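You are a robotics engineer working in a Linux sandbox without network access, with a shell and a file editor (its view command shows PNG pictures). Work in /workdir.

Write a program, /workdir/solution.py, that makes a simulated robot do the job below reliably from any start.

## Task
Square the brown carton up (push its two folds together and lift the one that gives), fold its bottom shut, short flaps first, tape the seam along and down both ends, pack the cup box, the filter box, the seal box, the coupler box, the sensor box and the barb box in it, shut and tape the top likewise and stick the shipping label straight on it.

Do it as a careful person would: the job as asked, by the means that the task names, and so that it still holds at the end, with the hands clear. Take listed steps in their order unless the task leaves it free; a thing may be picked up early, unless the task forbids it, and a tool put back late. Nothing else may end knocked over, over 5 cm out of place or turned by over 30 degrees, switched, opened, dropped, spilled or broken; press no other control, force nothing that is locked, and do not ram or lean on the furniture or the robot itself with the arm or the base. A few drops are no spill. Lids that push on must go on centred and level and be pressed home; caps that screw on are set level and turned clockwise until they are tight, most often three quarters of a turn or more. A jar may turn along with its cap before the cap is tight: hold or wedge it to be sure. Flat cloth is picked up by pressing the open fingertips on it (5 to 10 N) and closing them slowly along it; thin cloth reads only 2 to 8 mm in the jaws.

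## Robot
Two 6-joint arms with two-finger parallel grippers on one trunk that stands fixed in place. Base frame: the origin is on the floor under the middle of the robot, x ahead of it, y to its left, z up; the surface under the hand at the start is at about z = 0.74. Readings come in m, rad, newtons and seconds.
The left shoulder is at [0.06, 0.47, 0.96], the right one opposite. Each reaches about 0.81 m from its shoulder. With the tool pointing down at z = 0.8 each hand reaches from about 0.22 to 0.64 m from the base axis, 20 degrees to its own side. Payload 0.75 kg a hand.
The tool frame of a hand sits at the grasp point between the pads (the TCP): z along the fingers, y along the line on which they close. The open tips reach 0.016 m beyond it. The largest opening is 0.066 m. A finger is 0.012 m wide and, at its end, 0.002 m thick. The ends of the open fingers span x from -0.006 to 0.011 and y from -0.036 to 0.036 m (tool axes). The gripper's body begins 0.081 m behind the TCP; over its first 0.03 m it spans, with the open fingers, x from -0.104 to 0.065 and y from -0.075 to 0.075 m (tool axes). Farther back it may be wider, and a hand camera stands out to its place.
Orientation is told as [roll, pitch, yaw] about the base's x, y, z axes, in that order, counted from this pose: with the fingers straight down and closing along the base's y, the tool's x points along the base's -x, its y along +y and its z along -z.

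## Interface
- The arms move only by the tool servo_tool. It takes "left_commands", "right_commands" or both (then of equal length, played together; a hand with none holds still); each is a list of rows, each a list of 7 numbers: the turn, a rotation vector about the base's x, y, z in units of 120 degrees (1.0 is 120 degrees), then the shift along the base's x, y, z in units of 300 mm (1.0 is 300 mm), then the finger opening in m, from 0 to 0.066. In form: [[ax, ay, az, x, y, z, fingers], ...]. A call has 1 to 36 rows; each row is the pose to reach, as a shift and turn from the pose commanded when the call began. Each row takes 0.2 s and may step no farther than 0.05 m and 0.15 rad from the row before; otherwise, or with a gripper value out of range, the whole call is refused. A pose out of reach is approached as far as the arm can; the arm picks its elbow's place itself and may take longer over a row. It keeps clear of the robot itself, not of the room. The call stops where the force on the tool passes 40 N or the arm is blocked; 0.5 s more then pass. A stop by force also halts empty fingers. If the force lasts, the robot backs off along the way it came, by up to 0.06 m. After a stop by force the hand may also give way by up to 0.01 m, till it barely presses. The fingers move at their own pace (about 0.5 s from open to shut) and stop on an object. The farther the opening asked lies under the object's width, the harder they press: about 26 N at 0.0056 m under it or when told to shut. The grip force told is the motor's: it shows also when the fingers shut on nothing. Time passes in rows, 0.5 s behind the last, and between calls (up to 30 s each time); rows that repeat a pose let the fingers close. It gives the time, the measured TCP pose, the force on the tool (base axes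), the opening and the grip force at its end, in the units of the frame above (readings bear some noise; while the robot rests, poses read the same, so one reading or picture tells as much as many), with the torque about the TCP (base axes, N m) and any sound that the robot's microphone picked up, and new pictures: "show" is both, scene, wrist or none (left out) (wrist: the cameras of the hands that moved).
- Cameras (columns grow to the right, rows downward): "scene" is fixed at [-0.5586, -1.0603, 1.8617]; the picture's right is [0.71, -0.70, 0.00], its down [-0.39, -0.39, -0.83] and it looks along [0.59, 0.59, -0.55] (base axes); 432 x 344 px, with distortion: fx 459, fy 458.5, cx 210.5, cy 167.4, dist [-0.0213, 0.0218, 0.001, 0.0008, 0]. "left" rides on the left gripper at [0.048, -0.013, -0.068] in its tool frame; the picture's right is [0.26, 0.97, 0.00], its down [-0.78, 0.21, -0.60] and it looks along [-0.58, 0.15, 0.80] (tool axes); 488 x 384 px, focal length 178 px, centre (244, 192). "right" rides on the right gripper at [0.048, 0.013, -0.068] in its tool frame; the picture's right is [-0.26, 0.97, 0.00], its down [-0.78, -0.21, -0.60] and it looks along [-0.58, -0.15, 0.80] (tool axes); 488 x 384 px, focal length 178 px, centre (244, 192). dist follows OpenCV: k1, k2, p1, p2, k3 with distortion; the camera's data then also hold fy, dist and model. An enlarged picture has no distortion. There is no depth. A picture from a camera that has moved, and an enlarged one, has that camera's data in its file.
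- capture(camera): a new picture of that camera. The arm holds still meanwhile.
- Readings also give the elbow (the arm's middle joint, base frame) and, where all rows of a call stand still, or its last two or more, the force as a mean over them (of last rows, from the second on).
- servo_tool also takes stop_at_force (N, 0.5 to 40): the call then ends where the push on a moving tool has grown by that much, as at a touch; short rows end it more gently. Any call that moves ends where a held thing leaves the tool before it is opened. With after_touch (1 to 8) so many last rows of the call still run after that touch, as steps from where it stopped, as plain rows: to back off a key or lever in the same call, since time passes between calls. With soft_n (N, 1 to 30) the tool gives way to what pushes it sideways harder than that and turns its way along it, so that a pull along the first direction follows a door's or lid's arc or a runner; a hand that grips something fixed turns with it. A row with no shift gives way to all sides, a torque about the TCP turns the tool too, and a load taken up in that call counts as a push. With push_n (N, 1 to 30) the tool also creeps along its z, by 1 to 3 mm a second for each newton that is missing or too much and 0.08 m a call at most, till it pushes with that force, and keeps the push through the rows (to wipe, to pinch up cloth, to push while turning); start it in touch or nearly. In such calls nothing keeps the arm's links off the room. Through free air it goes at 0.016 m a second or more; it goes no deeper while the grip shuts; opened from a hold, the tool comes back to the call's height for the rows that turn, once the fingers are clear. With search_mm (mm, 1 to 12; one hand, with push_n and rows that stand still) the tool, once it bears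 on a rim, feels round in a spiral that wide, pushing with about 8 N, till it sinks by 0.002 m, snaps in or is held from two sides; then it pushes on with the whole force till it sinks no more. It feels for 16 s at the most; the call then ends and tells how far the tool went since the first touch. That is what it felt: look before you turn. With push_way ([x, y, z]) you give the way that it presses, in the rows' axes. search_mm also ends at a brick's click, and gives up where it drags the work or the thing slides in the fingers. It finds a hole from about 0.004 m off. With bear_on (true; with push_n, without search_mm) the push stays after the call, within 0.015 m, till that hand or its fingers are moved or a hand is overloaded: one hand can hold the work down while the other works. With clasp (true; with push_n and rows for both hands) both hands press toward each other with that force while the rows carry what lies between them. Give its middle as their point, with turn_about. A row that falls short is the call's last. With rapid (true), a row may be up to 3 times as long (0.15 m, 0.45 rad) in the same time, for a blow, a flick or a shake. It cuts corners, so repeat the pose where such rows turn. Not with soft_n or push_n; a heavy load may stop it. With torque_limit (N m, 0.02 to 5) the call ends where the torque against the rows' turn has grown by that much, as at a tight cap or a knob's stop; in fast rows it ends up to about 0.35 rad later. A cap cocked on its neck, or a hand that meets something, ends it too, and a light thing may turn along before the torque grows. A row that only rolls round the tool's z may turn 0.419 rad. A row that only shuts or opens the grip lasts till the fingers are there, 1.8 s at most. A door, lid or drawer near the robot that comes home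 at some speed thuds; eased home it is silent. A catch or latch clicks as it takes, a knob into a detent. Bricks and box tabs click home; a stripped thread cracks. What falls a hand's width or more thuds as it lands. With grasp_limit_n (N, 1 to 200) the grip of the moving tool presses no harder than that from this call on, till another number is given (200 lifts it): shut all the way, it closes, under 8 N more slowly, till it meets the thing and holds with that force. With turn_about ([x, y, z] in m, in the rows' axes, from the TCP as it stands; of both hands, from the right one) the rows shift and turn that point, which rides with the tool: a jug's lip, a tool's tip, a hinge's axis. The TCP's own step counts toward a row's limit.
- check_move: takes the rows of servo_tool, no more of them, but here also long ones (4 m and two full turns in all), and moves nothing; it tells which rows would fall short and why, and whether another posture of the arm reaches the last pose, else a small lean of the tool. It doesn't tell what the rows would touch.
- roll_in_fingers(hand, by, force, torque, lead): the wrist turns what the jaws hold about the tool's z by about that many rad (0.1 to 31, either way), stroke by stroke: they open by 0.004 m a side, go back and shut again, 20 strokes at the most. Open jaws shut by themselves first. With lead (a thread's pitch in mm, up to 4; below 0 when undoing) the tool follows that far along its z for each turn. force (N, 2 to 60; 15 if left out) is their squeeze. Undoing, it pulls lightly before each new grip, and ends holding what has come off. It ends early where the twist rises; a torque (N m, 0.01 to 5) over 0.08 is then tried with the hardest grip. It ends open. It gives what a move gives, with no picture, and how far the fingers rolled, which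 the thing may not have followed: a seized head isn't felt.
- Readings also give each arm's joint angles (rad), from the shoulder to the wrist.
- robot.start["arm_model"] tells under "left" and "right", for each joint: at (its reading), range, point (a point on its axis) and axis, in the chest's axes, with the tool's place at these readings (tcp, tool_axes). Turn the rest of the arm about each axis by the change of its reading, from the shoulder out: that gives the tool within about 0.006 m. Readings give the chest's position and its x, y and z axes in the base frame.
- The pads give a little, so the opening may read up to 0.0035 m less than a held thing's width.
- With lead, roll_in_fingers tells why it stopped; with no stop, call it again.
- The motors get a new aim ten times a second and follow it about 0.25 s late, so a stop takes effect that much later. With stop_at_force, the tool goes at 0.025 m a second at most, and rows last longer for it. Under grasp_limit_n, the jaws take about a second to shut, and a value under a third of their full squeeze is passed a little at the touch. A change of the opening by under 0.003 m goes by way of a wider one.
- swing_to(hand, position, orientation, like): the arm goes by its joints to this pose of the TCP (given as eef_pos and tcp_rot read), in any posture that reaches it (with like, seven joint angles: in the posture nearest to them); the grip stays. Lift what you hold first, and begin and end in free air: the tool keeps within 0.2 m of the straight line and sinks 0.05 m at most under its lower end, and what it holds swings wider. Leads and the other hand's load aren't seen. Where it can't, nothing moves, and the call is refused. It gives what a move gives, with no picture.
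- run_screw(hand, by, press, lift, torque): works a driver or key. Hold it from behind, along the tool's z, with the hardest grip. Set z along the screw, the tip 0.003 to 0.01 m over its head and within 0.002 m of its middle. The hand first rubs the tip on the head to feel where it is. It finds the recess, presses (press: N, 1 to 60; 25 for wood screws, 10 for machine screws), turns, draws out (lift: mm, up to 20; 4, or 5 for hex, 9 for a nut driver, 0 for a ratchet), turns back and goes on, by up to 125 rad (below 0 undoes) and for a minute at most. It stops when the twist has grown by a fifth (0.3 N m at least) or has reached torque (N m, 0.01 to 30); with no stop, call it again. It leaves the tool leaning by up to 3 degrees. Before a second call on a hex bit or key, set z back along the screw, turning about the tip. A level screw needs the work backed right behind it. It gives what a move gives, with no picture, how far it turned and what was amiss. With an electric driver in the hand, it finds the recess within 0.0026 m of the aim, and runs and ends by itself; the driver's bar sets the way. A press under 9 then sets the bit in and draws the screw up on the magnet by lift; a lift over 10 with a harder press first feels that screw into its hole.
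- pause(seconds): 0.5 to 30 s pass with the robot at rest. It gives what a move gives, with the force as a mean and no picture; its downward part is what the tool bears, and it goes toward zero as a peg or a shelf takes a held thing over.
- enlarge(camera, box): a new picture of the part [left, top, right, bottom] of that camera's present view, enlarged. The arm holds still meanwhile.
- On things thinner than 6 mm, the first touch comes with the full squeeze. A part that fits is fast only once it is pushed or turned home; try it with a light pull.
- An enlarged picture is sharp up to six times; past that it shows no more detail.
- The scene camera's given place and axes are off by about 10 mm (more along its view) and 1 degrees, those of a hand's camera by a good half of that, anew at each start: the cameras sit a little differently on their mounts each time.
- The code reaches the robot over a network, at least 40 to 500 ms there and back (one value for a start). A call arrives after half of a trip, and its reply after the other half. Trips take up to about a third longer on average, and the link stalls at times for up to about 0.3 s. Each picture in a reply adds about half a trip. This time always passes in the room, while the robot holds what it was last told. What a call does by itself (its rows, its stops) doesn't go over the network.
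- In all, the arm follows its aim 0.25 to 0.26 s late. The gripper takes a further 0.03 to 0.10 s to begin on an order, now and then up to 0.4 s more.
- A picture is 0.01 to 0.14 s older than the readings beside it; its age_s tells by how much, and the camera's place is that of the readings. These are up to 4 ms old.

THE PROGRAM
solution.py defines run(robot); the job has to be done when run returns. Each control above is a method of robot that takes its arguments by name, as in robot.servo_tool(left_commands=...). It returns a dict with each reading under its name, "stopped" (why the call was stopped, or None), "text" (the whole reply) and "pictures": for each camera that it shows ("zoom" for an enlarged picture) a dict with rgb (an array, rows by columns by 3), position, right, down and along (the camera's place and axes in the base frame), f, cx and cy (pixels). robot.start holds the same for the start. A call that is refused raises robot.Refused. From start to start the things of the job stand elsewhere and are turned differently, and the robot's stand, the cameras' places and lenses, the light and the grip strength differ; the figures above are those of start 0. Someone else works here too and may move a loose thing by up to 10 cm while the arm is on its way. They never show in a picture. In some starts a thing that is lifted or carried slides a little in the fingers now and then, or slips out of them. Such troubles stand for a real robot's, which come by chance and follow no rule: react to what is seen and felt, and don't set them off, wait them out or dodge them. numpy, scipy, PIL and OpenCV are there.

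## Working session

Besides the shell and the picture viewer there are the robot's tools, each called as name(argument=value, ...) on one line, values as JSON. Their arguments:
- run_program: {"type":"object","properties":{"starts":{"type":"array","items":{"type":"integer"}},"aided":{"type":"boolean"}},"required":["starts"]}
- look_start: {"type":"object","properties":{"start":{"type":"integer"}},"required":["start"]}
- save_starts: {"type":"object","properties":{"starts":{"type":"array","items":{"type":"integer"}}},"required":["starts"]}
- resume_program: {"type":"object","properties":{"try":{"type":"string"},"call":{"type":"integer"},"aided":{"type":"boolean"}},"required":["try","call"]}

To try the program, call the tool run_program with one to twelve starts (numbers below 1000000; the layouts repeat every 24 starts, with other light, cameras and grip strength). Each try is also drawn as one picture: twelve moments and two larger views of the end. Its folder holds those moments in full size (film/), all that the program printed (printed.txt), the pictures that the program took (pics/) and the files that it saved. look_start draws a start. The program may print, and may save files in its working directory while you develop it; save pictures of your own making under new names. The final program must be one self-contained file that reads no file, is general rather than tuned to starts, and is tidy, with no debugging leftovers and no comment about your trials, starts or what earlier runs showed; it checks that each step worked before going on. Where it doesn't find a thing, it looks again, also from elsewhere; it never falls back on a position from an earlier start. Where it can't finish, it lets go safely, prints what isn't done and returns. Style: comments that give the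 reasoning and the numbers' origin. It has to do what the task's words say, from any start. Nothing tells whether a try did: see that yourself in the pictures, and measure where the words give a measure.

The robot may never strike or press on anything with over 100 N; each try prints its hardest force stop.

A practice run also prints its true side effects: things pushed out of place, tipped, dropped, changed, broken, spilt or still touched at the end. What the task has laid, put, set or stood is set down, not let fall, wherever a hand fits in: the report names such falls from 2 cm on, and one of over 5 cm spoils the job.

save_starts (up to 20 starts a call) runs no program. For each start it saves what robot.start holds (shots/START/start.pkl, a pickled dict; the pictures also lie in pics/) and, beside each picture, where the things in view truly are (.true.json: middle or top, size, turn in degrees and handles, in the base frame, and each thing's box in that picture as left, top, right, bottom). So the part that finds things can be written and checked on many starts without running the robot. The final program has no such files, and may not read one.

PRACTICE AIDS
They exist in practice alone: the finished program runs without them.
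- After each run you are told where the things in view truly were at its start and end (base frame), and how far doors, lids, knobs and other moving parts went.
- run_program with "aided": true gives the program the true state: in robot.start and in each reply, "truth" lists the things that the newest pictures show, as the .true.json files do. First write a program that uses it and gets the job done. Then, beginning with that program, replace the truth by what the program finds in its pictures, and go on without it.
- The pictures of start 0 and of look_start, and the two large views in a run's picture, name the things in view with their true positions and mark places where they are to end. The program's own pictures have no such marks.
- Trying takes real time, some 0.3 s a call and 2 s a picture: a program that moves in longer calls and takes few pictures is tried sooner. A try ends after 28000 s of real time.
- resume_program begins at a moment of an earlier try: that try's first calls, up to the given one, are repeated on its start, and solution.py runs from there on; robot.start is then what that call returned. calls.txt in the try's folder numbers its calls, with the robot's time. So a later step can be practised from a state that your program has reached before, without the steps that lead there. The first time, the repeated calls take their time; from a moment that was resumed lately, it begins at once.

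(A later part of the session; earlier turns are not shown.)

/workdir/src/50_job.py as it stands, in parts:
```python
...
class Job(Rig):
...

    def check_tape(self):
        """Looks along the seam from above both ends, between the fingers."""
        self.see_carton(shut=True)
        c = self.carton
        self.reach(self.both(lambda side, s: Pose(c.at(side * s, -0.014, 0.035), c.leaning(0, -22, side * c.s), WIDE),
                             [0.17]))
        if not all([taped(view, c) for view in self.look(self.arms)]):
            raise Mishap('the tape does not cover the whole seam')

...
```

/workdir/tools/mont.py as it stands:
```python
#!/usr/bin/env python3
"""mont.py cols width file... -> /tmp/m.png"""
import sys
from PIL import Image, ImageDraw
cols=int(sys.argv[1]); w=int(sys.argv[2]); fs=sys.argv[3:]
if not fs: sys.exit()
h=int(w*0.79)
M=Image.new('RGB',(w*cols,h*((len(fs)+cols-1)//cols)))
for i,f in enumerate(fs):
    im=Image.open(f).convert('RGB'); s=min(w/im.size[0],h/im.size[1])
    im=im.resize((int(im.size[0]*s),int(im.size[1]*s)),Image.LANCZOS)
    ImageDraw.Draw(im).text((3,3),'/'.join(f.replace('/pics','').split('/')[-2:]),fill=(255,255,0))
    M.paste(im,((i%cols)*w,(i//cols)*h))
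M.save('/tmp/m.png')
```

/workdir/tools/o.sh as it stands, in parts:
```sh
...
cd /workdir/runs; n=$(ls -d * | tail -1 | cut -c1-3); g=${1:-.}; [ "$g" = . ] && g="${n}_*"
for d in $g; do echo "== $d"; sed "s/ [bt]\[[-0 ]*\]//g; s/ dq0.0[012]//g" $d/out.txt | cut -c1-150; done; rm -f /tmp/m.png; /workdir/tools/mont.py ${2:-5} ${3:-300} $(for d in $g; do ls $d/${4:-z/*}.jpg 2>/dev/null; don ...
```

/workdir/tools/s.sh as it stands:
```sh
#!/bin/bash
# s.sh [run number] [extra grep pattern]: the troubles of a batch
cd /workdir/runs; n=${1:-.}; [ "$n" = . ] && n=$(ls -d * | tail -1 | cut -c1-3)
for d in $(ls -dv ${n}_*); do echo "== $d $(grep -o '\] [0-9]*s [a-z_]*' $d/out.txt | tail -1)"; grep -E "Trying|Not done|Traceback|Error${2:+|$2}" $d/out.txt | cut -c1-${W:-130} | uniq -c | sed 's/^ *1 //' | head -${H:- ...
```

run_program(starts=[15,16,17,18,19,21,22,23,5,14], aided=true)

```text
start 15: the program ran to its end; ended at 1748 s after 725 calls; force stops 0; side effects: none; picture: runs/073_start15/film.png
truly, at the start (base frame, m): brown carton middle [0.464, 0.037, 0.742], turned -85.0 degrees; cup box middle [0.561, 0.446, 0.765], turned 156.0 degrees; brown carton inside top [0.422, 0.033, 0.823], turned -85.0 degrees; filter box middle [0.475, 0.49, 0.765], turned 149.0 degrees; seal box middle [0.525, 0.375, 0.765], turned 151.0 degrees; coupler box middle [0.439, 0.418, 0.765], turned 158.0 degrees; sensor box middle [0.489, 0.303, 0.765], turned 157.0 degrees; barb box middle [0.403, 0.346, 0.765], turned 150.0 degrees; shipping label middle [0.572, -0.512, 0.815], turned -84.0 degrees; brown carton left bottom flap middle [0.377, 0.06, 0.748], turned to 0.0 degrees (shut 90.0, open 0.0); brown carton front bottom flap middle [0.376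, 0.029, 0.742], turned to 0.0 degrees (shut 90.0, open 0.0); parts board middle [0.486, 0.404, 0.744], turned 153.0 degrees; brown carton back bottom flap middle [0.39, -0.13, 0.751], turned to 0.0 degrees (shut 90.0, open 0.0); brown carton left wall middle [0.462, 0.067, 0.748], turned to 2.0 degrees (shut 90.0, open 0.0); brown carton back wall middle [0.478, -0.122, 0.751], turned to 178.0 degrees (shut 90.0, open 0.0); brown carton left top flap middle [0.546, 0.074, 0.748], turned to 0.0 degrees (shut 90.0, open 0.0)
truly, at the end (base frame, m): brown carton middle [0.4, 0.106, 0.79], turned -41.0 degrees; shipping label middle [0.572, -0.512, 0.815], turned -84.0 degrees; parts board middle [0.486, 0.404, 0.744], turned 153.0 degrees; label feeder middle [0.598, -0.51, 0.777], turned -84.0 degrees; red tape gun middle [0.552, -0.333, 0.769], turned 1.0 degrees; brown carton left top flap middle [0.294, 0.09, 0.834], turned to 89.9 degrees (shut 90.0, open 0.0)
truly, parts that move: brown carton left bottom flap turns from 90 (shut) to 0 (open) degrees: 0 at the start, -5.9 to 98.2 on the way, 89.7 at the end; brown carton front bottom flap turns from 90 (shut) to 0 (open) degrees: 0 at the start, -1.2 to 90.3 on the way, 90 at the end; brown carton back bottom flap turns from 90 (shut) to 0 (open) degrees: 0 at the start, -4.5 to 90.3 on the way, 90 at the end; brown carton left wall turns from 90 (shut) to 0 (open) degrees: 2 at the start, 2 to 124.3 on the way, 88.7 at the end; brown carton back wall turns from 90 (shut) to 0 (open) degrees: 178 at the start, 45 to 178 on the way, 91.3 at the end; brown carton left top flap turns from 90 (shut) to 0 (open) degrees: 0 at the start, -61.8 to 98 on the way, 89.9 at the end; brown carton back top flap turns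 from 90 (shut) to 0 (open) degrees: 0 at the start, -87.6 to 90.3 on the way, 89.9 at the end; brown carton right top flap turns from 90 (shut) to 0 (open) degrees: -0 at the start, -59.5 to 99.3 on the way, 89.9 at the end

start 16: the program ran to its end; ended at 1630 s after 652 calls; force stops 4, the hardest at 40 N; side effects: tape gun is still touched; picture: runs/073_start16/film.png
truly, at the start (base frame, m): cup box middle [0.462, 0.483, 0.765], turned -83.0 degrees; brown carton inside top [0.378, 0.116, 0.823], turned -110.0 degrees; filter box middle [0.468, 0.387, 0.765], turned -90.0 degrees; seal box middle [0.542, 0.487, 0.765], turned -88.0 degrees; coupler box middle [0.548, 0.392, 0.765], turned -81.0 degrees; sensor box middle [0.622, 0.492, 0.765], turned -82.0 degrees; barb box middle [0.628, 0.396, 0.765], turned -89.0 degrees; shipping label middle [0.422, -0.43, 0.815], turned -90.0 degrees; brown carton back bottom flap middle [0.278, -0.018, 0.751], turned to 0.0 degrees (shut 90.0, open 0.0); brown carton front bottom flap middle [0.334, 0.132, 0.742], turned to 0.0 degrees (shut 90.0, open 0.0); brown carton back wall middle [0.362, -0.049, 0.751], turned to 178.0 degrees (shut 90.0, open 0.0); brown carton left bottom flap middle [0.348, 0.159, 0.748], turned to 0.0 degrees (shut 90.0, open 0.0); brown carton left wall middle [0.428, 0.129, 0.748], turned to 2.0 degrees (shut 90.0, open 0.0); brown carton back top flap middle [0.445, -0.08, 0.751], turned to 0.0 degrees (shut 90.0, open 0.0); brown carton front top flap middle [0.501, 0.07, 0.742], turned to 0.0 degrees (shut 90.0, open 0.0); brown carton left top flap middle [0.508, 0.1, 0.748], turned to 0.0 degrees (shut 90.0, open 0.0)
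truly, at the end (base frame, m): brown carton middle [0.499, 0.082, 0.79], turned -23.0 degrees; shipping label middle [0.422, -0.43, 0.815], turned -90.0 degrees; red tape gun middle [0.714, -0.099, 0.927], turned 145.0 degrees; brown carton left top flap middle [0.404, 0.034, 0.834], turned to 90.0 degrees (shut 90.0, open 0.0); brown carton left wall middle [0.366, 0.049, 0.79], turned to 88.7 degrees (shut 90.0, open 0.0); brown carton front top flap middle [0.484, 0.044, 0.838], turned to 90.2 degrees (shut 90.0, open 0.0); brown carton back top flap middle [0.455, -0.033, 0.838], turned to 90.3 degrees (shut 90.0, open 0.0); brown carton back wall middle [0.439, -0.07, 0.79], turned to 91.3 degrees (shut 90.0, open 0.0); brown carton right top flap middle [0.535, -0.023, 0.834], turned to 90.0 degrees (shut 90.0, open 0.0); leaflet middle [0.782, 0.017, 0.873], turned -76.0 degrees; brown carton back bottom flap middle [0.455, -0.033, 0.742], turned to 90.0 degrees (shut 90.0, open 0.0); brown carton right wall middle [0.572, -0.038, 0.79], turned to 88.7 degrees (shut 90.0, open 0.0)
truly, parts that move: brown carton back bottom flap turns from 90 (shut) to 0 (open) degrees: 0 at the start, -2.3 to 90.3 on the way, 90 at the end; brown carton front bottom flap turns from 90 (shut) to 0 (open) degrees: 0 at the start, 0 to 90.3 on the way, 90 at the end; brown carton back wall turns from 90 (shut) to 0 (open) degrees: 178 at the start, 45 to 178 on the way, 91.3 at the end; brown carton left bottom flap turns from 90 (shut) to 0 (open) degrees: 0 at the start, -3.1 to 94.4 on the way, 89.7 at the end; brown carton left wall turns from 90 (shut) to 0 (open) degrees: 2 at the start, 2 to 124.1 on the way, 88.7 at the end; brown carton back top flap turns from 90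 (shut) to 0 (open) degrees: 0 at the start, -84.7 to 90.3 on the way, 90.3 at the end; brown carton front top flap turns from 90 (shut) to 0 (open) degrees: 0 at the start, -89 to 90.3 on the way, 90.2 at the end; brown carton left top flap turns from 90 (shut) to 0 (open) degrees: 0 at the start, -66.1 to 96.1 on the way, 90 at the end

start 17: the program ran to its end; ended at 1449 s after 629 calls; force stops 0; side effects: none; picture: runs/073_start17/film.png
truly, at the start (base frame, m): brown carton middle [0.463, 0.069, 0.742], turned -80.0 degrees; cup box middle [0.394, 0.388, 0.765], turned -55.0 degrees; brown carton inside top [0.422, 0.061, 0.823], turned -80.0 degrees; filter box middle [0.444, 0.306, 0.765], turned -62.0 degrees; seal box middle [0.462, 0.43, 0.765], turned -60.0 degrees; coupler box middle [0.512, 0.348, 0.765], turned -53.0 degrees; sensor box middle [0.53, 0.472, 0.765], turned -54.0 degrees; barb box middle [0.58, 0.39, 0.765], turned -61.0 degrees; shipping label middle [0.426, -0.496, 0.815], turned -83.0 degrees; brown carton left bottom flap middle [0.374, 0.083, 0.748], turned to 0.0 degrees (shut 90.0, open 0.0); brown carton front bottom flap middle [0.376, 0.053, 0.742], turned to 0.0 degrees (shut 90.0, open 0.0); brown carton back bottom flap middle [0.404, -0.104, 0.751], turned to 0.0 degrees (shut 90.0, open 0.0); brown carton left wall middle [0.458, 0.098, 0.748], turned to 2.0 degrees (shut 90.0, open 0.0); parts board middle [0.48, 0.385, 0.744], turned -58.0 degrees; brown carton back wall middle [0.491, -0.089, 0.751], turned to 178.0 degrees (shut 90.0, open 0.0); brown carton left top flap middle [0.541, 0.113, 0.748], turned to 0.0 degrees (shut 90.0, open 0.0)
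truly, at the end (base frame, m): brown carton middle [0.471, 0.084, 0.79], turned -54.0 degrees; filter box middle [0.413, -0.024, 0.765], turned 127.0 degrees; shipping label middle [0.426, -0.496, 0.815], turned -83.0 degrees; label feeder middle [0.452, -0.493, 0.777], turned -83.0 degrees; parts board middle [0.48, 0.385, 0.744], turned -58.0 degrees; brown carton left top flap middle [0.365, 0.092, 0.835], turned to 88.3 degrees (shut 90.0, open 0.0); brown carton left wall middle [0.341, 0.125, 0.79], turned to 88.6 degrees (shut 90.0, open 0.0)
truly, parts that move: brown carton left bottom flap turns from 90 (shut) to 0 (open) degrees: 0 at the start, -3.2 to 94 on the way, 89.7 at the end; brown carton front bottom flap turns from 90 (shut) to 0 (open) degrees: 0 at the start, 0 to 90.3 on the way, 90 at the end; brown carton back bottom flap turns from 90 (shut) to 0 (open) degrees: 0 at the start, -2.7 to 90.3 on the way, 90 at the end; brown carton left wall turns from 90 (shut) to 0 (open) degrees: 2 at the start, 2 to 122.3 on the way, 88.6 at the end; brown carton back wall turns from 90 (shut) to 0 (open) degrees: 178 at the start, 45 to 178 on the way, 91.4 at the end; brown carton left top flap turns from 90 (shut) to 0 (open) degrees: 0 at the start, -68.4 to 95.6 on the way, 88.3 at the end; brown carton front top flap turns from 90 (shut) to 0 (open) degrees: 0 at the start, -89.8 to 90.3 on the way, 57.9 at the end; brown carton back top flap turns from 90 (shut) to 0 (open) degrees: 0 at the start, -84.7 to 90.3 on the way, 58.8 at the end

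start 18: the program ran to its end; ended at 746 s after 313 calls; force stops 0; side effects: none; picture: runs/073_start18/film.png
truly, at the start (base frame, m): brown carton middle [0.407, 0.079, 0.742], turned -74.0 degrees; cup box middle [0.451, 0.292, 0.765], turned 40.0 degrees; brown carton inside top [0.367, 0.068, 0.823], turned -74.0 degrees; filter box middle [0.528, 0.35, 0.765], turned 33.0 degrees; seal box middle [0.403, 0.355, 0.765], turned 35.0 degrees; coupler box middle [0.479, 0.413, 0.765], turned 42.0 degrees; sensor box middle [0.355, 0.419, 0.765], turned 41.0 degrees; barb box middle [0.431, 0.477, 0.765], turned 34.0 degrees; shipping label middle [0.4, -0.465, 0.815], turned -94.0 degrees; brown carton left bottom flap middle [0.317, 0.085, 0.748], turned to 0.0 degrees (shut 90.0, open 0.0); brown carton front bottom flap middle [0.322, 0.055, 0.742], turned to 0.0 degrees (shut 90.0, open 0.0); brown carton left wall middle [0.399, 0.108, 0.748], turned to 2.0 degrees (shut 90.0, open 0.0); brown carton back bottom flap middle [0.365, -0.099, 0.751], turned to 0.0 degrees (shut 90.0, open 0.0); brown carton back wall middle [0.451, -0.075, 0.751], turned to 178.0 degrees (shut 90.0, open 0.0); brown carton left top flap middle [0.481, 0.131, 0.748], turned to 0.0 degrees (shut 90.0, open 0.0); brown carton front top flap middle [0.493, 0.103, 0.742], turned to 0.0 degrees (shut 90.0, open 0.0)
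truly, at the end (base frame, m): brown carton middle [0.32, 0.02, 0.869], turned -62.0 degrees; cup box middle [0.451, 0.292, 0.765], turned 40.0 degrees; brown carton inside top [0.392, 0.059, 0.911], turned -62.0 degrees; filter box middle [0.528, 0.35, 0.765], turned 33.0 degrees; seal box middle [0.403, 0.355, 0.765], turned 35.0 degrees; coupler box middle [0.479, 0.413, 0.765], turned 42.0 degrees; sensor box middle [0.355, 0.419, 0.765], turned 41.0 degrees; barb box middle [0.431, 0.477, 0.765], turned 34.0 degrees; shipping label middle [0.4, -0.465, 0.815], turned -94.0 degrees; label feeder middle [0.426, -0.467, 0.777], turned -94.0 degrees; brown carton left wall middle [0.339, 0.157, 0.869], turned to 89.8 degrees (shut 90.0, open 0.0); brown carton left bottom flap middle [0.358, 0.121, 0.915], turned to 87.4 degrees (shut 90.0, open 0.0); parts board middle [0.446, 0.378, 0.744], turned 37.0 degrees; brown carton back bottom flap middle [0.436, 0.082, 0.942], turned to 52.0 degrees (shut 90.0, open 0.0); brown carton left top flap middle [0.339, 0.157, 0.784], turned to -0.0 degrees (shut 90.0, open 0.0); brown carton front bottom flap middle [0.348, 0.035, 0.942], turned to 51.9 degrees (shut 90.0, open 0.0)
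truly, parts that move: brown carton left bottom flap turns from 90 (shut) to 0 (open) degrees: 0 at the start, -3.1 to 93.5 on the way, 87.4 at the end; brown carton front bottom flap turns from 90 (shut) to 0 (open) degrees: 0 at the start, -0.1 to 90.3 on the way, 51.9 at the end; brown carton left wall turns from 90 (shut) to 0 (open) degrees: 2 at the start, 2 to 121.7 on the way, 89.8 at the end; brown carton back bottom flap turns from 90 (shut) to 0 (open) degrees: 0 at the start, -2.5 to 90.3 on the way, 52 at the end; brown carton back wall turns from 90 (shut) to 0 (open) degrees: 178 at the start, 45 to 178 on the way, 90.3 at the end; brown carton left top flap turns from 90 (shut) to 0 (open) degrees: 0 at the start, 0 to 0 on the way, -0 at the end; brown carton front top flap turns from 90 (shut) to 0 (open) degrees: 0 at the start, 0 to 0.1 on the way, 0.1 at the end; brown carton right wall turns from 90 (shut) to 0 (open) degrees: 2 at the start, 2 to 135 on the way, 89.6 at the end

start 19: the program ran to its end; ended at 1538 s after 629 calls; force stops 0; side effects: none; picture: runs/073_start19/film.png
truly, at the start (base frame, m): brown carton middle [0.509, 0.18, 0.742], turned -90.0 degrees; cup box middle [0.673, 0.538, 0.765], turned -171.0 degrees; brown carton inside top [0.467, 0.18, 0.823], turned -90.0 degrees; filter box middle [0.577, 0.527, 0.765], turned -178.0 degrees; seal box middle [0.681, 0.458, 0.765], turned -176.0 degrees; coupler box middle [0.586, 0.448, 0.765], turned -169.0 degrees; sensor box middle [0.69, 0.379, 0.765], turned -170.0 degrees; barb box middle [0.595, 0.368, 0.765], turned -177.0 degrees; shipping label middle [0.47, -0.457, 0.815], turned -72.0 degrees; brown carton back bottom flap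 middle [0.421, 0.02, 0.751], turned to 0.0 degrees (shut 90.0, open 0.0); brown carton back wall middle [0.51, 0.02, 0.751], turned to 178.0 degrees (shut 90.0, open 0.0); brown carton front bottom flap middle [0.421, 0.18, 0.742], turned to 0.0 degrees (shut 90.0, open 0.0); brown carton left bottom flap middle [0.424, 0.21, 0.748], turned to 0.0 degrees (shut 90.0, open 0.0); parts board middle [0.633, 0.461, 0.744], turned -174.0 degrees; brown carton back top flap middle [0.599, 0.02, 0.751], turned to 0.0 degrees (shut 90.0, open 0.0); brown carton left wall middle [0.509, 0.21, 0.748], turned to 2.0 degrees (shut 90.0, open 0.0)
truly, at the end (base frame, m): brown carton middle [0.494, 0.037, 0.79], turned -41.0 degrees; shipping label middle [0.47, -0.457, 0.815], turned -72.0 degrees; label feeder middle [0.494, -0.449, 0.777], turned -72.0 degrees; red tape gun middle [0.524, -0.265, 0.769], turned 22.0 degrees
truly, parts that move: brown carton back bottom flap turns from 90 (shut) to 0 (open) degrees: 0 at the start, -2.1 to 90.3 on the way, 90 at the end; brown carton back wall turns from 90 (shut) to 0 (open) degrees: 178 at the start, 45 to 178 on the way, 91.1 at the end; brown carton front bottom flap turns from 90 (shut) to 0 (open) degrees: 0 at the start, -0.2 to 90.3 on the way, 90 at the end; brown carton left bottom flap turns from 90 (shut) to 0 (open) degrees: 0 at the start, -1.3 to 95.4 on the way, 89.7 at the end; brown carton back top flap turns from 90 (shut) to 0 (open) degrees: 0 at the start, -85.4 to 90.3 on the way, 90.1 at the end; brown carton left wall turns from 90 (shut) to 0 (open) degrees: 2 at the start, 2 to 123.5 on the way, 88.9 at the end; brown carton left top flap turns from 90 (shut) to 0 (open) degrees: 0 at the start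, -57.7 to 96 on the way, 89.9 at the end; brown carton front top flap turns from 90 (shut) to 0 (open) degrees: 0 at the start, -86.2 to 90.3 on the way, 90.2 at the end

start 21: the program ran to its end; ended at 1331 s after 545 calls; force stops 0; side effects: none; picture: runs/073_start21/film.png
truly, at the start (base frame, m): cup box middle [0.311, 0.453, 0.765], turned -90.0 degrees; brown carton inside top [0.409, 0.166, 0.823], turned -116.0 degrees; filter box middle [0.307, 0.358, 0.765], turned -97.0 degrees; seal box middle [0.391, 0.45, 0.765], turned -95.0 degrees; coupler box middle [0.387, 0.354, 0.765], turned -88.0 degrees; sensor box middle [0.471, 0.446, 0.765], turned -89.0 degrees; barb box middle [0.467, 0.35, 0.765], turned -96.0 degrees; shipping label middle [0.48, -0.507, 0.815], turned -78.0 degrees; brown carton back bottom flap middle [0.297, 0.042, 0.751], turned to 0.0 degrees (shut 90.0, open 0.0); brown carton back wall middle [0.377, 0.004, 0.751], turned to 178.0 degrees (shut 90.0, open 0.0); brown carton back top flap middle [0.458, -0.035, 0.751], turned to 0.0 degrees (shut 90.0, open 0.0); brown carton front bottom flap middle [0.366, 0.186, 0.742], turned to 0.0 degrees (shut 90.0, open 0.0); brown carton left bottom flap middle [0.383, 0.212, 0.748], turned to 0.0 degrees (shut 90.0, open 0.0); parts board middle [0.381, 0.402, 0.744], turned -93.0 degrees; brown carton left wall middle [0.46, 0.175, 0.748], turned to 2.0 degrees (shut 90.0, open 0.0); brown carton front top flap middle [0.527, 0.109, 0.742], turned to 0.0 degrees (shut 90.0, open 0.0)
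truly, at the end (base frame, m): brown carton middle [0.441, 0.067, 0.79], turned -36.0 degrees; shipping label middle [0.396, -0.044, 0.84], turned -125.0 degrees; parts board middle [0.381, 0.402, 0.744], turned -93.0 degrees; label feeder middle [0.505, -0.501, 0.777], turned -78.0 degrees; red tape gun middle [0.468, -0.301, 0.769], turned 0.0 degrees
truly, parts that move: brown carton back bottom flap turns from 90 (shut) to 0 (open) degrees: 0 at the start, -3.8 to 90.3 on the way, 90 at the end; brown carton back wall turns from 90 (shut) to 0 (open) degrees: 178 at the start, 45 to 178 on the way, 91.5 at the end; brown carton back top flap turns from 90 (shut) to 0 (open) degrees: 0 at the start, -85.6 to 90.3 on the way, 90.1 at the end; brown carton front bottom flap turns from 90 (shut) to 0 (open) degrees: 0 at the start, 0 to 90.3 on the way, 90 at the end; brown carton left bottom flap turns from 90 (shut) to 0 (open) degrees: 0 at the start, -4.9 to 95 on the way, 89.7 at the end; brown carton left wall turns from 90 (shut) to 0 (open) degrees: 2 at the start, 2 to 122.2 on the way, 88.5 at the end; brown carton front top flap turns from 90 (shut) to 0 (open) degrees: 0 at the start, -89.7 to 90.3 on the way, 90 at the end; brown carton left top flap turns from 90 (shut) to 0 (open) degrees: 0 at the start, -68.6 to 96.9 on the way, 89.8 at the end

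start 22: the program ran to its end; ended at 1461 s after 618 calls; force stops 1, the hardest at 40 N; side effects: tape gun is still touched; picture: runs/073_start22/film.png
truly, at the start (base frame, m): brown carton middle [0.466, 0.13, 0.742], turned -79.0 degrees; cup box middle [0.446, 0.532, 0.765], turned -89.0 degrees; brown carton inside top [0.424, 0.122, 0.823], turned -79.0 degrees; filter box middle [0.444, 0.436, 0.765], turned -96.0 degrees; seal box middle [0.526, 0.53, 0.765], turned -94.0 degrees; coupler box middle [0.524, 0.434, 0.765], turned -87.0 degrees; sensor box middle [0.606, 0.528, 0.765], turned -88.0 degrees; barb box middle [0.604, 0.432, 0.765], turned -95.0 degrees; shipping label middle [0.559, -0.503, 0.815], turned -80.0 degrees; brown carton back bottom flap middle [0.408, -0.043, 0.751], turned to 0.0 degrees (shut 90.0, open 0.0); brown carton front bottom flap middle [0.378, 0.114, 0.742], turned to 0.0 degrees (shut 90.0, open 0.0); brown carton left bottom flap middle [0.376, 0.144, 0.748], turned to 0.0 degrees (shut 90.0, open 0.0); brown carton back wall middle [0.495, -0.027, 0.751], turned to 178.0 degrees (shut 90.0, open 0.0); brown carton left wall middle [0.46, 0.16, 0.748], turned to 2.0 degrees (shut 90.0, open 0.0); brown carton back top flap middle [0.582, -0.011, 0.751], turned to 0.0 degrees (shut 90.0, open 0.0); parts board middle [0.517, 0.482, 0.744], turned -92.0 degrees
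truly, at the end (base frame, m): brown carton middle [0.531, 0.061, 0.79], turned -18.0 degrees; shipping label middle [0.559, -0.503, 0.815], turned -80.0 degrees; red tape gun middle [0.713, -0.08, 0.923], turned 88.0 degrees; brown carton left top flap middle [0.441, 0.005, 0.834], turned to 90.0 degrees (shut 90.0, open 0.0); brown carton front top flap middle [0.519, 0.022, 0.838], turned to 90.0 degrees (shut 90.0, open 0.0); brown carton left wall middle [0.402, 0.017, 0.79], turned to 88.5 degrees (shut 90.0, open 0.0); brown carton back top flap middle [0.497, -0.057, 0.838], turned to 90.3 degrees (shut 90.0, open 0.0); brown carton right top flap middle [0.576, -0.04, 0.834], turned to 90.0 degrees (shut 90.0, open 0.0); brown carton back wall middle [0.485, -0.096, 0.79], turned to 91.5 degrees (shut 90.0, open 0.0); brown carton right wall middle [0.614, -0.052, 0.79], turned to 88.5 degrees (shut 90.0, open 0.0); leaflet middle [0.839, -0.028, 0.873], turned -88.0 degrees; label feeder middle [0.584, -0.498, 0.777], turned -80.0 degrees
truly, parts that move: brown carton back bottom flap turns from 90 (shut) to 0 (open) degrees: 0 at the start, -3 to 90.3 on the way, 90 at the end; brown carton front bottom flap turns from 90 (shut) to 0 (open) degrees: 0 at the start, 0 to 90.3 on the way, 90 at the end; brown carton left bottom flap turns from 90 (shut) to 0 (open) degrees: 0 at the start, -5.2 to 94.5 on the way, 89.7 at the end; brown carton back wall turns from 90 (shut) to 0 (open) degrees: 178 at the start, 45 to 178 on the way, 91.5 at the end; brown carton left wall turns from 90 (shut) to 0 (open) degrees: 2 at the start, 2 to 122.4 on the way, 88.5 at the end; brown carton back top flap turns from 90 (shut) to 0 (open) degrees: 0 at the start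, -84.9 to 90.3 on the way, 90.3 at the end; brown carton left top flap turns from 90 (shut) to 0 (open) degrees: 0 at the start, -70.4 to 96.8 on the way, 90 at the end; brown carton front top flap turns from 90 (shut) to 0 (open) degrees: 0 at the start, -89.6 to 90.3 on the way, 90 at the end

start 23: the program ran to its end; ended at 1170 s after 463 calls; force stops 0; side effects: none; picture: runs/073_start23/film.png
truly, at the start (base frame, m): brown carton middle [0.529, -0.01, 0.742], turned -90.0 degrees; cup box middle [0.581, 0.357, 0.765], turned -172.0 degrees; brown carton inside top [0.486, -0.01, 0.823], turned -90.0 degrees; filter box middle [0.485, 0.349, 0.765], turned -179.0 degrees; seal box middle [0.588, 0.277, 0.765], turned -177.0 degrees; coupler box middle [0.492, 0.269, 0.765], turned -170.0 degrees; sensor box middle [0.594, 0.197, 0.765], turned -171.0 degrees; barb box middle [0.499, 0.189, 0.765], turned -178.0 degrees; shipping label middle [0.572, -0.53, 0.815], turned -90.0 degrees; parts board middle [0.539, 0.281, 0.744], turned -175.0 degrees; brown carton back bottom flap middle [0.44, -0.17, 0.751], turned to 0.0 degrees (shut 90.0, open 0.0); brown carton front bottom flap middle [0.44, -0.01, 0.742], turned to 0.0 degrees (shut 90.0, open 0.0); brown carton left bottom flap middle [0.444, 0.02, 0.748], turned to 0.0 degrees (shut 90.0, open 0.0); brown carton back wall middle [0.528, -0.17, 0.751], turned to 178.0 degrees (shut 90.0, open 0.0); brown carton left wall middle [0.528, 0.02, 0.748], turned to 2.0 degrees (shut 90.0, open 0.0); brown carton left top flap middle [0.613, 0.02, 0.748], turned to 0.0 degrees (shut 90.0, open 0.0)
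truly, at the end (base frame, m): brown carton middle [0.303, -0.042, 0.869], turned -40.0 degrees; cup box middle [0.581, 0.357, 0.765], turned -172.0 degrees; brown carton inside top [0.355, 0.021, 0.911], turned -40.0 degrees; filter box middle [0.485, 0.349, 0.765], turned -179.0 degrees; seal box middle [0.588, 0.277, 0.765], turned -177.0 degrees; coupler box middle [0.492, 0.269, 0.765], turned -170.0 degrees; sensor box middle [0.594, 0.197, 0.765], turned -171.0 degrees; barb box middle [0.499, 0.189, 0.765], turned -178.0 degrees; shipping label middle [0.572, -0.53, 0.815], turned -90.0 degrees; brown carton left bottom flap middle [0.302, 0.064, 0.913], turned to 89.7 degrees (shut 90.0, open 0.0); brown carton left wall middle [0.272, 0.091, 0.869], turned to 87.9 degrees (shut 90.0, open 0.0); red tape gun middle [0.565, -0.375, 0.769], turned 6.0 degrees; label feeder middle [0.598, -0.53, 0.777], turned -90.0 degrees; brown carton back bottom flap middle [0.386, 0.049, 0.918], turned to 88.7 degrees (shut 90.0, open 0.0); brown carton back wall middle [0.412, 0.08, 0.869], turned to 92.1 degrees (shut 90.0, open 0.0)
truly, parts that move: brown carton back bottom flap turns from 90 (shut) to 0 (open) degrees: 0 at the start, 0 to 90.3 on the way, 88.7 at the end; brown carton front bottom flap turns from 90 (shut) to 0 (open) degrees: 0 at the start, -0.4 to 90.3 on the way, 89.5 at the end; brown carton left bottom flap turns from 90 (shut) to 0 (open) degrees: 0 at the start, -3 to 91.5 on the way, 89.7 at the end; brown carton back wall turns from 90 (shut) to 0 (open) degrees: 178 at the start, 45 to 178 on the way, 92.1 at the end; brown carton left wall turns from 90 (shut) to 0 (open) degrees: 2 at the start, 2 to 108.8 on the way, 87.9 at the end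; brown carton left top flap turns from 90 (shut) to 0 (open) degrees: 0 at the start, 0 to 0 on the way, 0 at the end; brown carton back top flap turns from 90 (shut) to 0 (open) degrees: 0 at the start, -1 to 0 on the way, -0.8 at the end; brown carton right top flap turns from 90 (shut) to 0 (open) degrees: -0 at the start, -0 to -0 on the way, -0 at the end

start 5: the program ran to its end; ended at 1497 s after 527 calls; force stops 0; side effects: none; picture: runs/073_start5/film.png
truly, at the start (base frame, m): brown carton middle [0.48, 0.001, 0.742], turned -78.0 degrees; cup box middle [0.47, 0.356, 0.765], turned -111.0 degrees; brown carton inside top [0.439, -0.008, 0.823], turned -78.0 degrees; filter box middle [0.431, 0.268, 0.765], turned -118.0 degrees; seal box middle [0.543, 0.324, 0.765], turned -116.0 degrees; coupler box middle [0.504, 0.236, 0.765], turned -109.0 degrees; sensor box middle [0.616, 0.291, 0.765], turned -110.0 degrees; barb box middle [0.577, 0.203, 0.765], turned -117.0 degrees; shipping label middle [0.511, -0.578, 0.815], turned -77.0 degrees; parts board middle [0.516, 0.283, 0.744], turned -114.0 degrees; brown carton front bottom flap middle [0.394, -0.018, 0.742], turned to 0.0 degrees (shut 90.0, open 0.0); brown carton left bottom flap middle [0.391, 0.013, 0.748], turned to 0.0 degrees (shut 90.0, open 0.0); brown carton back bottom flap middle [0.428, -0.174, 0.751], turned to 0.0 degrees (shut 90.0, open 0.0); brown carton left wall middle [0.474, 0.031, 0.748], turned to 2.0 degrees (shut 90.0, open 0.0); brown carton back wall middle [0.515, -0.155, 0.751], turned to 178.0 degrees (shut 90.0, open 0.0); brown carton left top flap middle [0.557, 0.049, 0.748], turned to 0.0 degrees (shut 90.0, open 0.0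)
truly, at the end (base frame, m): brown carton middle [0.517, 0.002, 0.79], turned -44.0 degrees; shipping label middle [0.456, -0.101, 0.84], turned -134.0 degrees; label feeder middle [0.536, -0.572, 0.777], turned -77.0 degrees; red tape gun middle [0.559, -0.395, 0.769], turned -2.0 degrees; parts board middle [0.516, 0.283, 0.744], turned -114.0 degrees
truly, parts that move: brown carton front bottom flap turns from 90 (shut) to 0 (open) degrees: 0 at the start, 0 to 90.3 on the way, 90 at the end; brown carton left bottom flap turns from 90 (shut) to 0 (open) degrees: 0 at the start, -5.3 to 92.9 on the way, 89.7 at the end; brown carton back bottom flap turns from 90 (shut) to 0 (open) degrees: 0 at the start, -2.6 to 90.3 on the way, 90 at the end; brown carton left wall turns from 90 (shut) to 0 (open) degrees: 2 at the start, 2 to 120.1 on the way, 88.6 at the end; brown carton back wall turns from 90 (shut) to 0 (open) degrees: 178 at the start, 45 to 178 on the way, 91.4 at the end; brown carton left top flap turns from 90 (shut) to 0 (open) degrees: 0 at the start, -59.1 to 95.8 on the way, 89.8 at the end; brown carton back top flap turns from 90 (shut) to 0 (open) degrees: 0 at the start, -85 to 90.3 on the way, 90.1 at the end; brown carton right top flap turns from 90 (shut) to 0 (open) degrees: -0 at the start, -58.1 to 96.5 on the way, 89.8 at the end

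start 14: the program ran to its end; ended at 953 s after 378 calls; force stops 0; side effects: none; picture: runs/073_start14/film.png
truly, at the start (base frame, m): cup box middle [0.569, 0.465, 0.765], turned -74.0 degrees; brown carton inside top [0.415, 0.162, 0.823], turned -91.0 degrees; filter box middle [0.59, 0.371, 0.765], turned -81.0 degrees; seal box middle [0.647, 0.482, 0.765], turned -79.0 degrees; coupler box middle [0.668, 0.389, 0.765], turned -72.0 degrees; sensor box middle [0.725, 0.5, 0.765], turned -73.0 degrees; barb box middle [0.746, 0.406, 0.765], turned -80.0 degrees; shipping label middle [0.503, -0.415, 0.815], turned -114.0 degrees; brown carton back bottom flap middle [0.366, 0.003, 0.751], turned to 0.0 degrees (shut 90.0, open 0.0); brown carton back wall middle [0.454, 0.001, 0.751], turned to 178.0 degrees (shut 90.0, open 0.0); brown carton front bottom flap middle [0.369, 0.162, 0.742], turned to 0.0 degrees (shut 90.0, open 0.0); brown carton left bottom flap middle [0.373, 0.193, 0.748], turned to 0.0 degrees (shut 90.0, open 0.0); brown carton left wall middle [0.458, 0.191, 0.748], turned to 2.0 degrees (shut 90.0, open 0.0); brown carton back top flap middle [0.543, -0.001, 0.751], turned to 0.0 degrees (shut 90.0, open 0.0); brown carton left top flap middle [0.543, 0.189, 0.748], turned to 0.0 degrees (shut 90.0, open 0.0); brown carton front top flap middle [0.546, 0.159, 0.742], turned to 0.0 degrees (shut 90.0, open 0.0)
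truly, at the end (base frame, m): brown carton middle [0.458, 0.096, 0.79], turned -93.0 degrees; cup box middle [0.402, 0.043, 0.765], turned -94.0 degrees; brown carton inside top [0.376, 0.1, 0.748], turned -93.0 degrees; filter box middle [0.344, 0.049, 0.765], turned -91.0 degrees; seal box middle [0.405, 0.105, 0.763], turned -92.0 degrees; coupler box middle [0.344, 0.111, 0.763], turned -93.0 degrees; sensor box middle [0.406, 0.169, 0.765], turned -92.0 degrees; barb box middle [0.758, 0.406, 0.765], turned -89.0 degrees; shipping label middle [0.503, -0.415, 0.815], turned -114.0 degrees; brown carton left top flap middle [0.381, 0.231, 0.868], turned to -32.8 degrees (shut 90.0, open 0.0); label feeder middle [0.527, -0.426, 0.777], turned -114.0 degrees; brown carton left wall middle [0.381, 0.209, 0.79], turned to 88.0 degrees (shut 90.0, open 0.0); brown carton back top flap middle [0.267, 0.099, 0.868], turned to -42.9 degrees (shut 90.0, open 0.0); brown carton front top flap middle [0.487, 0.095, 0.866], turned to -46.3 degrees (shut 90.0, open 0.0); brown carton left bottom flap middle [0.381, 0.168, 0.745], turned to 89.7 degrees (shut 90.0, open 0.0)
truly, parts that move: brown carton back bottom flap turns from 90 (shut) to 0 (open) degrees: 0 at the start, -3.3 to 90.3 on the way, 90 at the end; brown carton back wall turns from 90 (shut) to 0 (open) degrees: 178 at the start, 45 to 178 on the way, 92 at the end; brown carton front bottom flap turns from 90 (shut) to 0 (open) degrees: 0 at the start, -0.2 to 90.3 on the way, 90 at the end; brown carton left bottom flap turns from 90 (shut) to 0 (open) degrees: 0 at the start, -3.5 to 94.4 on the way, 89.7 at the end; brown carton left wall turns from 90 (shut) to 0 (open) degrees: 2 at the start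, 2 to 121.2 on the way, 88 at the end; brown carton back top flap turns from 90 (shut) to 0 (open) degrees: 0 at the start, -84.7 to 0.6 on the way, -42.9 at the end; brown carton left top flap turns from 90 (shut) to 0 (open) degrees: 0 at the start, -62 to 0 on the way, -32.8 at the end; brown carton front top flap turns from 90 (shut) to 0 (open) degrees: 0 at the start, -90.5 to 0.3 on the way, -46.3 at the end
```

```bash
cd /workdir && tools/s.sh . "label |Done"
```

```text
== 073_start5 ] 1491s stick_label
[508] 1418s lay_label C 516 1 790 y-44 t90 label 455 -102 841 y-134 t0 [0.84, 0.841]
[520] 1481s press_label C 517 2 790 y-44 t90 label 456 -101 840 y-134 t0 [0.84, 0.84]
   label -26 -36 -0.1 q0.96
[526] 1491s stick_label label 456 -101 840 y-134 t0 [0.84, 0.84]
Done.
== 073_start14 ] 864s pack
      3 Trying to pack the barb box: the barb box is not in the hand.
Not done: pack the barb box; bring it to the gun again; shut and tape the top; stick the label on; take the hands away.
== 073_start15 ] 1717s return_gun
Trying to pack the sensor box: the box slipped out.
Trying to shut and tape the top: the tape does not cover the whole seam.
Trying to pick up the tape gun: the tape gun slipped out.
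Trying to shut and tape the top: no tape came off the roll.
Trying to shut and tape the top: the tape does not cover the whole seam.
Not done: shut and tape the top; stick the label on; take the hands away.
== 073_start16 ] 1592s take_gun
Trying to pack the seal box: the seal box is not in the hand.
Trying to shut and tape the top: a pose was out of reach.
Trying to let go: stopped in row 17 (right hand): the arm was blocked; the commanded pose is now the measured one.
Trying to shut and tape the top: a pose was out of reach.
Trying to shut and tape the top: stopped in row 20 (right hand): the force on the tool passed its limit at 40 N (the readings are 
      2 Trying to let go: stopped in row 5 (right hand): the force on the tool passed its limit at 40 N (the readings are from after the s
Trying to let go: stopped in row 6 (right hand): the force on the tool passed its limit at 40 N (the readings are from after the s
Not done: shut and tape the top; stick the label on; take the hands away.
== 073_start17 ] 1367s hold_seam
Trying to put the tape gun back: the tape gun slipped out.
      2 Trying to put the tape gun back: the tape gun is not to be seen as it should be.
Trying to pack the cup box: the cup box is not in its place.
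Trying to pack the barb box: the box slipped out.
      3 Trying to pick up the tape gun: the tape gun is not to be seen as it should be.
Trying to shut and tape the top: the tape gun cannot be picked up.
      3 Trying to pick up the tape gun: the tape gun is not to be seen as it should be.
Trying to shut and tape the top: the tape gun cannot be picked up.
== 073_start18 ] 657s hold_seam
Trying to pick up the tape gun: the tape gun slipped out.
      2 Trying to pick up the tape gun: the tape gun is not to be seen as it should be.
Trying to shut and tape the bottom: the tape gun cannot be picked up.
      3 Trying to pick up the tape gun: the tape gun is not to be seen as it should be.
Trying to shut and tape the bottom: the tape gun cannot be picked up.
      3 Trying to pick up the tape gun: the tape gun is not to be seen as it should be.
Trying to shut and tape the bottom: the tape gun cannot be picked up.
Not done: shut and tape the bottom; bring it between the arms; turn it over; spread the top flaps; pack the cup box; pack the filt
== 073_start19 ] 1406s take_gun
      3 Trying to shut and tape the top: a pose was out of reach.
Not done: shut and tape the top; stick the label on; take the hands away.
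== 073_start21 ] 1326s stick_label
Trying to pack the filter box: the filter box is not in the hand.
[526] 1260s lay_label C 440 65 790 y-36 t90 label 394 -46 840 y-125 t0 [0.84, 0.841]
[538] 1318s press_label C 441 67 790 y-36 t90 label 396 -44 840 y-125 t0 [0.84, 0.84]
   label -27 -33 1.5 q0.94
[544] 1326s stick_label label 396 -44 840 y-125 t0 [0.84, 0.84]
Done.
== 073_start22 ] 1383s take_gun
Trying to shut and tape the top: a pose was out of reach.
Trying to let go: stopped in row 18 (right hand): the arm was blocked; the commanded pose is now the measured one.
Trying to shut and tape the top: a pose was out of reach.
Trying to shut and tape the top: stopped in row 30 (right hand): the force on the tool passed its limit at 40 N (the readings are 
Trying to let go: stopped in row 5 (right hand): the arm was blocked; the commanded pose is now the measured one.
Trying to let go: stopped in row 4 (right hand): the arm was blocked; the commanded pose is now the measured one.
Trying to let go: stopped in row 3 (right hand): the arm was blocked; the commanded pose is now the measured one.
Not done: shut and tape the top; stick the label on; take the hands away.
== 073_start23 ] 983s take_gun
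      2 Trying to shut and tape the bottom: the tape does not cover the whole seam.
Trying to pick up the tape gun: the tape gun slipped out.
Trying to shut and tape the bottom: no tape came off the roll.
Not done: shut and tape the bottom; bring it between the arms; turn it over; spread the top flaps; pack the cup box; pack the filt
```

```bash
cd /workdir/runs; f(){ echo "== $1"; sed "s/ [bt]\[[-0 ]*\]//g; s/ dq0.0[012]//g; s/; the commanded pose is now the measured one//" 073_start$1/out.txt | grep -v "^Trying\|^Not done" | sed -n "$2" | cut -c1-${3:-170}; }; f 19 '/ bring_to_gun/,$p' | tail -19 | head -9;  f 16 '1,$p' 210| tail -22 | head -12; f 18 '/hold_seam/,+7p' | head -8; f 17 '/run_tape/,+7p'; f 14 '$!p' | tail -8
```

```text
[484] 1145s hold_seam C 464 48 790 y-39 t90
[498] 1190s take_gun C 465 48 790 y-39 t90 GUN -3 -3 d4 p-0
   seat -2 -0 d2.0 p0.0 true -4 -1 d3.7 p-0.3 q0.86
 r r snapr r <-6 p-21> r r rr rr <-9 p0> r <-4 p4> r rr r <-7 p-0> r  [532] right hand out of reach, approached as far as the arm can: row 4 (row 4: the arm would meet th
!! run_tape: a pose was out of reach
    [534] let_go:841 l -4 -9 10 g23
 snap    [537] put_gun_back:567 r 17 -10 6 dq0.11 g22
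    [538] put_gun_back:568 r 16 -12 12 dq0.17 g22
    [542] put_gun_back:569 r 5 6 12 g22
  [637] stops so far: 1
  [638] stops so far: 1
  [639] stops so far: 1
  [640] snap, rip; stops so far: 1
    [640] roll:607 r -7 3 -10 g25
  [641] stops so far: 1
  [642] rip; stops so far: 1
 <-0 p-14>  [643] stops so far: 1
  [644] snap; stops so far: 2, the hardest at 40 N; stopped in row 20 (right hand): the force on the tool passed its limit at 40 N (the readings are from after the stop)
!! run_tape: stopped in row 20 (right hand): the force on the tool passed its limit at 40 N (the readings are from after the stop)
  [646] stops so far: 2, the hardest at 40 N
    [646] let_go:841 l 23 8 17 dq0.04 g66 r 9 7 26 dq0.07 g22
== 18
[170] 376s hold_seam C 349 -71 869 y-32 t90 b[shut]
  [182] thud; stopped in row 22 (right hand): the held thing left the tool
!! take_gun: the tape gun slipped out
   see tape gun: 660 -708 [-68.] q-0.01 0.10 -0.01 0.10 -0.00 0.32 err 68 -181 42°
!! take_gun: the tape gun is not to be seen as it should be
   see tape gun: 658 -709 [-70.] q-0.01 0.10 -0.01 0.10 -0.00 0.31 err 65 -182 40°
!! take_gun: the tape gun is not to be seen as it should be
== 17
 r r r <4 p-0> r r rr r <2 p0> <3 p0> r r rrr r <3 p-0> r r r <7 p0> snap[262] 577s run_tape C 346 -74 869 y-32 t90 GUN -4 -6 d-0 p1
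   seat -3 -4 d-0.8 p0.0 true -4 -6 d-0.1 p1.3 q0.90
  [267] thud; stopped (right hand): the held thing left the tool
!! return_gun: the tape gun slipped out
   see tape gun: 802 -558 [48.] q-0.01 -0.01 -0.00 -0.00 -0.00 0.37 err 196 -77 -28°
!! return_gun: the tape gun is not to be seen as it should be
   see tape gun: 798 -554 [45.] q-0.01 -0.01 -0.00 -0.00 -0.00 0.38 err 193 -74 -31°
!! return_gun: the tape gun is not to be seen as it should be
 bare0.00 [301] 748s pack
 bare0.00 [312] 776s pack
 bare0.00 [323] 806s pack
 bare0.00 [334] 834s pack
 bare0.00 [345] 864s pack
!! pack: the barb box is not in the hand
!! pack: the barb box is not in the hand
!! pack: the barb box is not in the hand
```

```bash
cd /workdir && tools/mont.py 4 400 $(ls runs/073_start18/z/*MISHAP*.jpg | head -1) $(ls runs/073_start18/v/*tape[012].jpg | sed -n 2,4p)  $(ls runs/073_start17/z/*MISHAP*.jpg | head -1) $(ls runs/073_start17/v/*tape[012].jpg | sed -n 2,4p)
```

```text
(no output)
```

View /tmp/m.png

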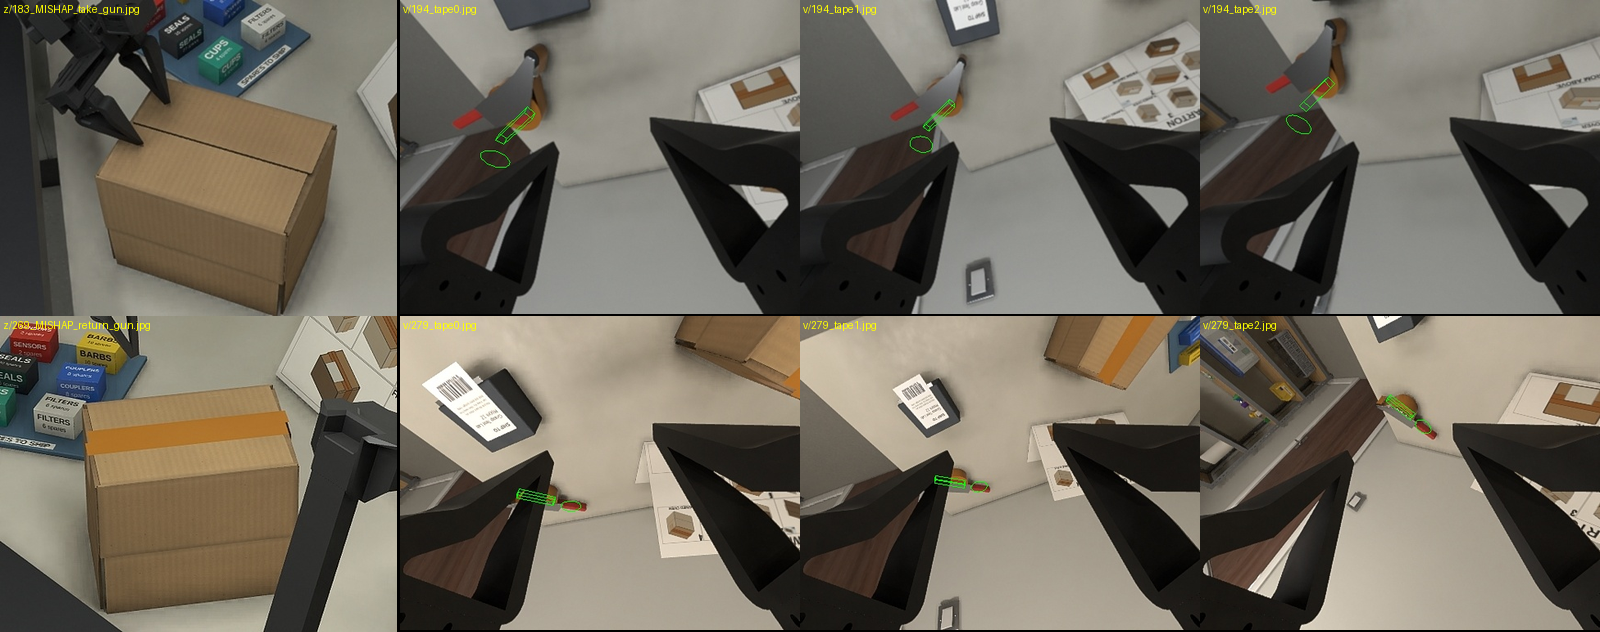

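```bash
cd /workdir/runs && grep -h -o "out of reach.*" 073_start{19,16,22}/out.txt | cut -c1-200 | sort | uniq -c | head -3; for k in 5 21 15 16 22 23 19 14; do echo "== $k"; grep -E " <-?[0-9]+ p|tint|hold_seam" 073_start$k/out.txt | sed "s/ [bt]\[[-0 ]*\]//g; s/ b\[shut\]//; s/  \[.*//; s/\[[0-9]*\] [0-9]*s//; s/ t90//; s/ GUN.*//; s/run_tape//; s/check_tape//; s/ r/r/g" | tr -d '\n' | sed 's/ hold_seam/\n/g' | cut -c1-200 | head -4; echo; done; grep -h -B1 "slipped" 073_start{15,23,17}/out.txt | grep stopped | cut -c1-80; grep -B4 "cup box is not" 073_start17/out.txt | head -5 | cut -c1-150
```

```text
      7 out of reach
      1 out of reach, approached as far as the arm can: row 1 (row 1: the arm would meet the robot's body; short by 0.004 m and 0.017 rad)
      1 out of reach, approached as far as the arm can: row 1 (row 1: the arm would meet the robot's body; short by 0.008 m and 0.035 rad); stops so far: 1
== 5

 C 406 -119 869 y-42rrr <0 p-17>rrrrr <-4 p0>r <0 p2>rrrrr <-1 p-0>  rrr <-3 p19> snap  C 407 -118 869 y-41 tint18  tint13  
 C 516 1 790 y-44 t[shut]rsnaprrr <-3 p-21>rrrrr <-7 p0>r <-3 p4>rrrr <-2 p-0>   <-9 p20>   tint13  tint17  

== 21

 C 349 -71 869 y-32rrr <-2 p-15>rrrrr <-4 p0>r <2 p1>rrrrr <-2 p-0>r  rrrr <-10 p19> snap  C 349 -71 869 y-32 tint20  tint16  
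 C 439 66 790 y-36 t[shut]rr snaprr <0 p-16>rrrrr <-4 p0>r <0 p1>rrrrr <-2 p-0>r   <-1 p19>   tint13  tint19  

== 15

 C 366 -84 869 y-35rr <4 p-1>rrrrr <-1 p0> <-1 p0>rrrrrr <-1 p-0>rrr <4 p0> snap  C 368 -84 869 y-34 tint20  tint15  
 C 465 49 790 y-39 t[shut]r snaprr <5 p-6>rrrr <-5 p0> <-3 p0>rrrrrr <-4 p-0>r   <-3 p0>   tint1  tint18 !! : the tape does not cover the whole seam
 C 474 49 790 y-40 <15 p-0>r   <15 p3>   <15 p-0>   <15 p0>   <15 p-0>   <15 p0>  

== 16

 C 346 -72 869 y-34rr <3 p-9>rrrr <-1 p0>r <1 p0>rrrrrr <-2 p-0>rrr <3 p1> snap  C 346 -72 869 y-33 tint19  tint17    
 C 443 60 790 y-37 t[shut]r snaprsnaprrr <3 p-11>rrrr <-4 p0> <-2 p0>rrrrrr <-3 p-0>r
 C 469 69 790 y-31 <2 p-11> <-6 p0> <-2 p0> <-5 p-0>    

== 22
    
 C 361 -85 869 y-36rr <2 p-3>rrrrr <0 p0> <2 p0>rrrrrr <2 p-0>rrr <4 p0> snap  C 364 -85 869 y-34 tint21  tint15      
 C 464 43 790 y-39 t[shut]r snaprr <4 p-9>rrrr <-2 p0> <-1 p0>rrrrrr <-0 p-0>r    
 C 501 57 790 y-28 <9 p-4> <-2 p0> <-0 p0> <-0 p-0>    

== 23

 C 402 -108 869 y-39rrr <11 p-3>rrrrr <6 p0> <6 p0>rrrrrr <6 p-0>r   <15 p5>r   tint0  tint14 !! : the tape does not cover the whole seam
 C 403 -106 869 y-38rrr <14 p-0>rrrrr <4 p0> <4 p0>rrrrrr <4 p-0>rr   <-2 p3>r snap  C 403 -106 869 y-37 tint1  tint16 !! : the tape does not cover the whole seam
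 <15 p-0>   <15 p0> snap   seat 13 2 d4.2 p0.0 true 5 19 d6.4 p-1.0 q0.88 <15 p-0>   <15 p0>   <15 p-0>   <15 p0>  

== 19

 C 360 -81 869 y-34rrr <1 p-17>rrrrrrr <-5 p0>r <2 p0>rrrr <-4 p-0>r  rrr <-8 p22> snap  C 360 -81 869 y-33 tint20  tint15  
 C 456 49 790 y-38 t[shut]rsnaprrsnaprr <-2 p-20>rrrrr <-7 p0>r <-3 p3>rrrr <-5 p-0>rr  
 C 464 48 790 y-39rr snaprr <-6 p-21>rrrrrr <-9 p0>r <-4 p4>rrrr <-7 p-0>r

== 14

 C 368 -75 869 y-35rr <1 p-11>rrrrr <-2 p0> <-1 p1>rrrrrr <-0 p-0>rrr <4 p7> snap  C 369 -73 869 y-34 tint20  tint14  

  [342] stopped in row 7 (left hand): the held thing left the tool; the commande
  [524] stopped in row 11 (right hand): the held thing left the tool; the comman
  [364] stopped in row 12 (right hand): the held thing left the tool; the comman
  [267] thud; stopped (right hand): the held thing left the tool; the commanded 
  [430] stopped in row 7 (left hand): the held thing left the tool; the commande
 tint21  tint17 [303] 668s check_tape
[315] 702s turn_back C 281 42 869 y-89 t90
[329] 742s turn_over C 449 44 790 y-91 t90 t[0 0 -1 -]
[352] 798s spread_flaps C 448 39 790 y-93 t90 t[-33 - -46 -43]
 bare0.42 !! pack: the cup box is not in its place
```

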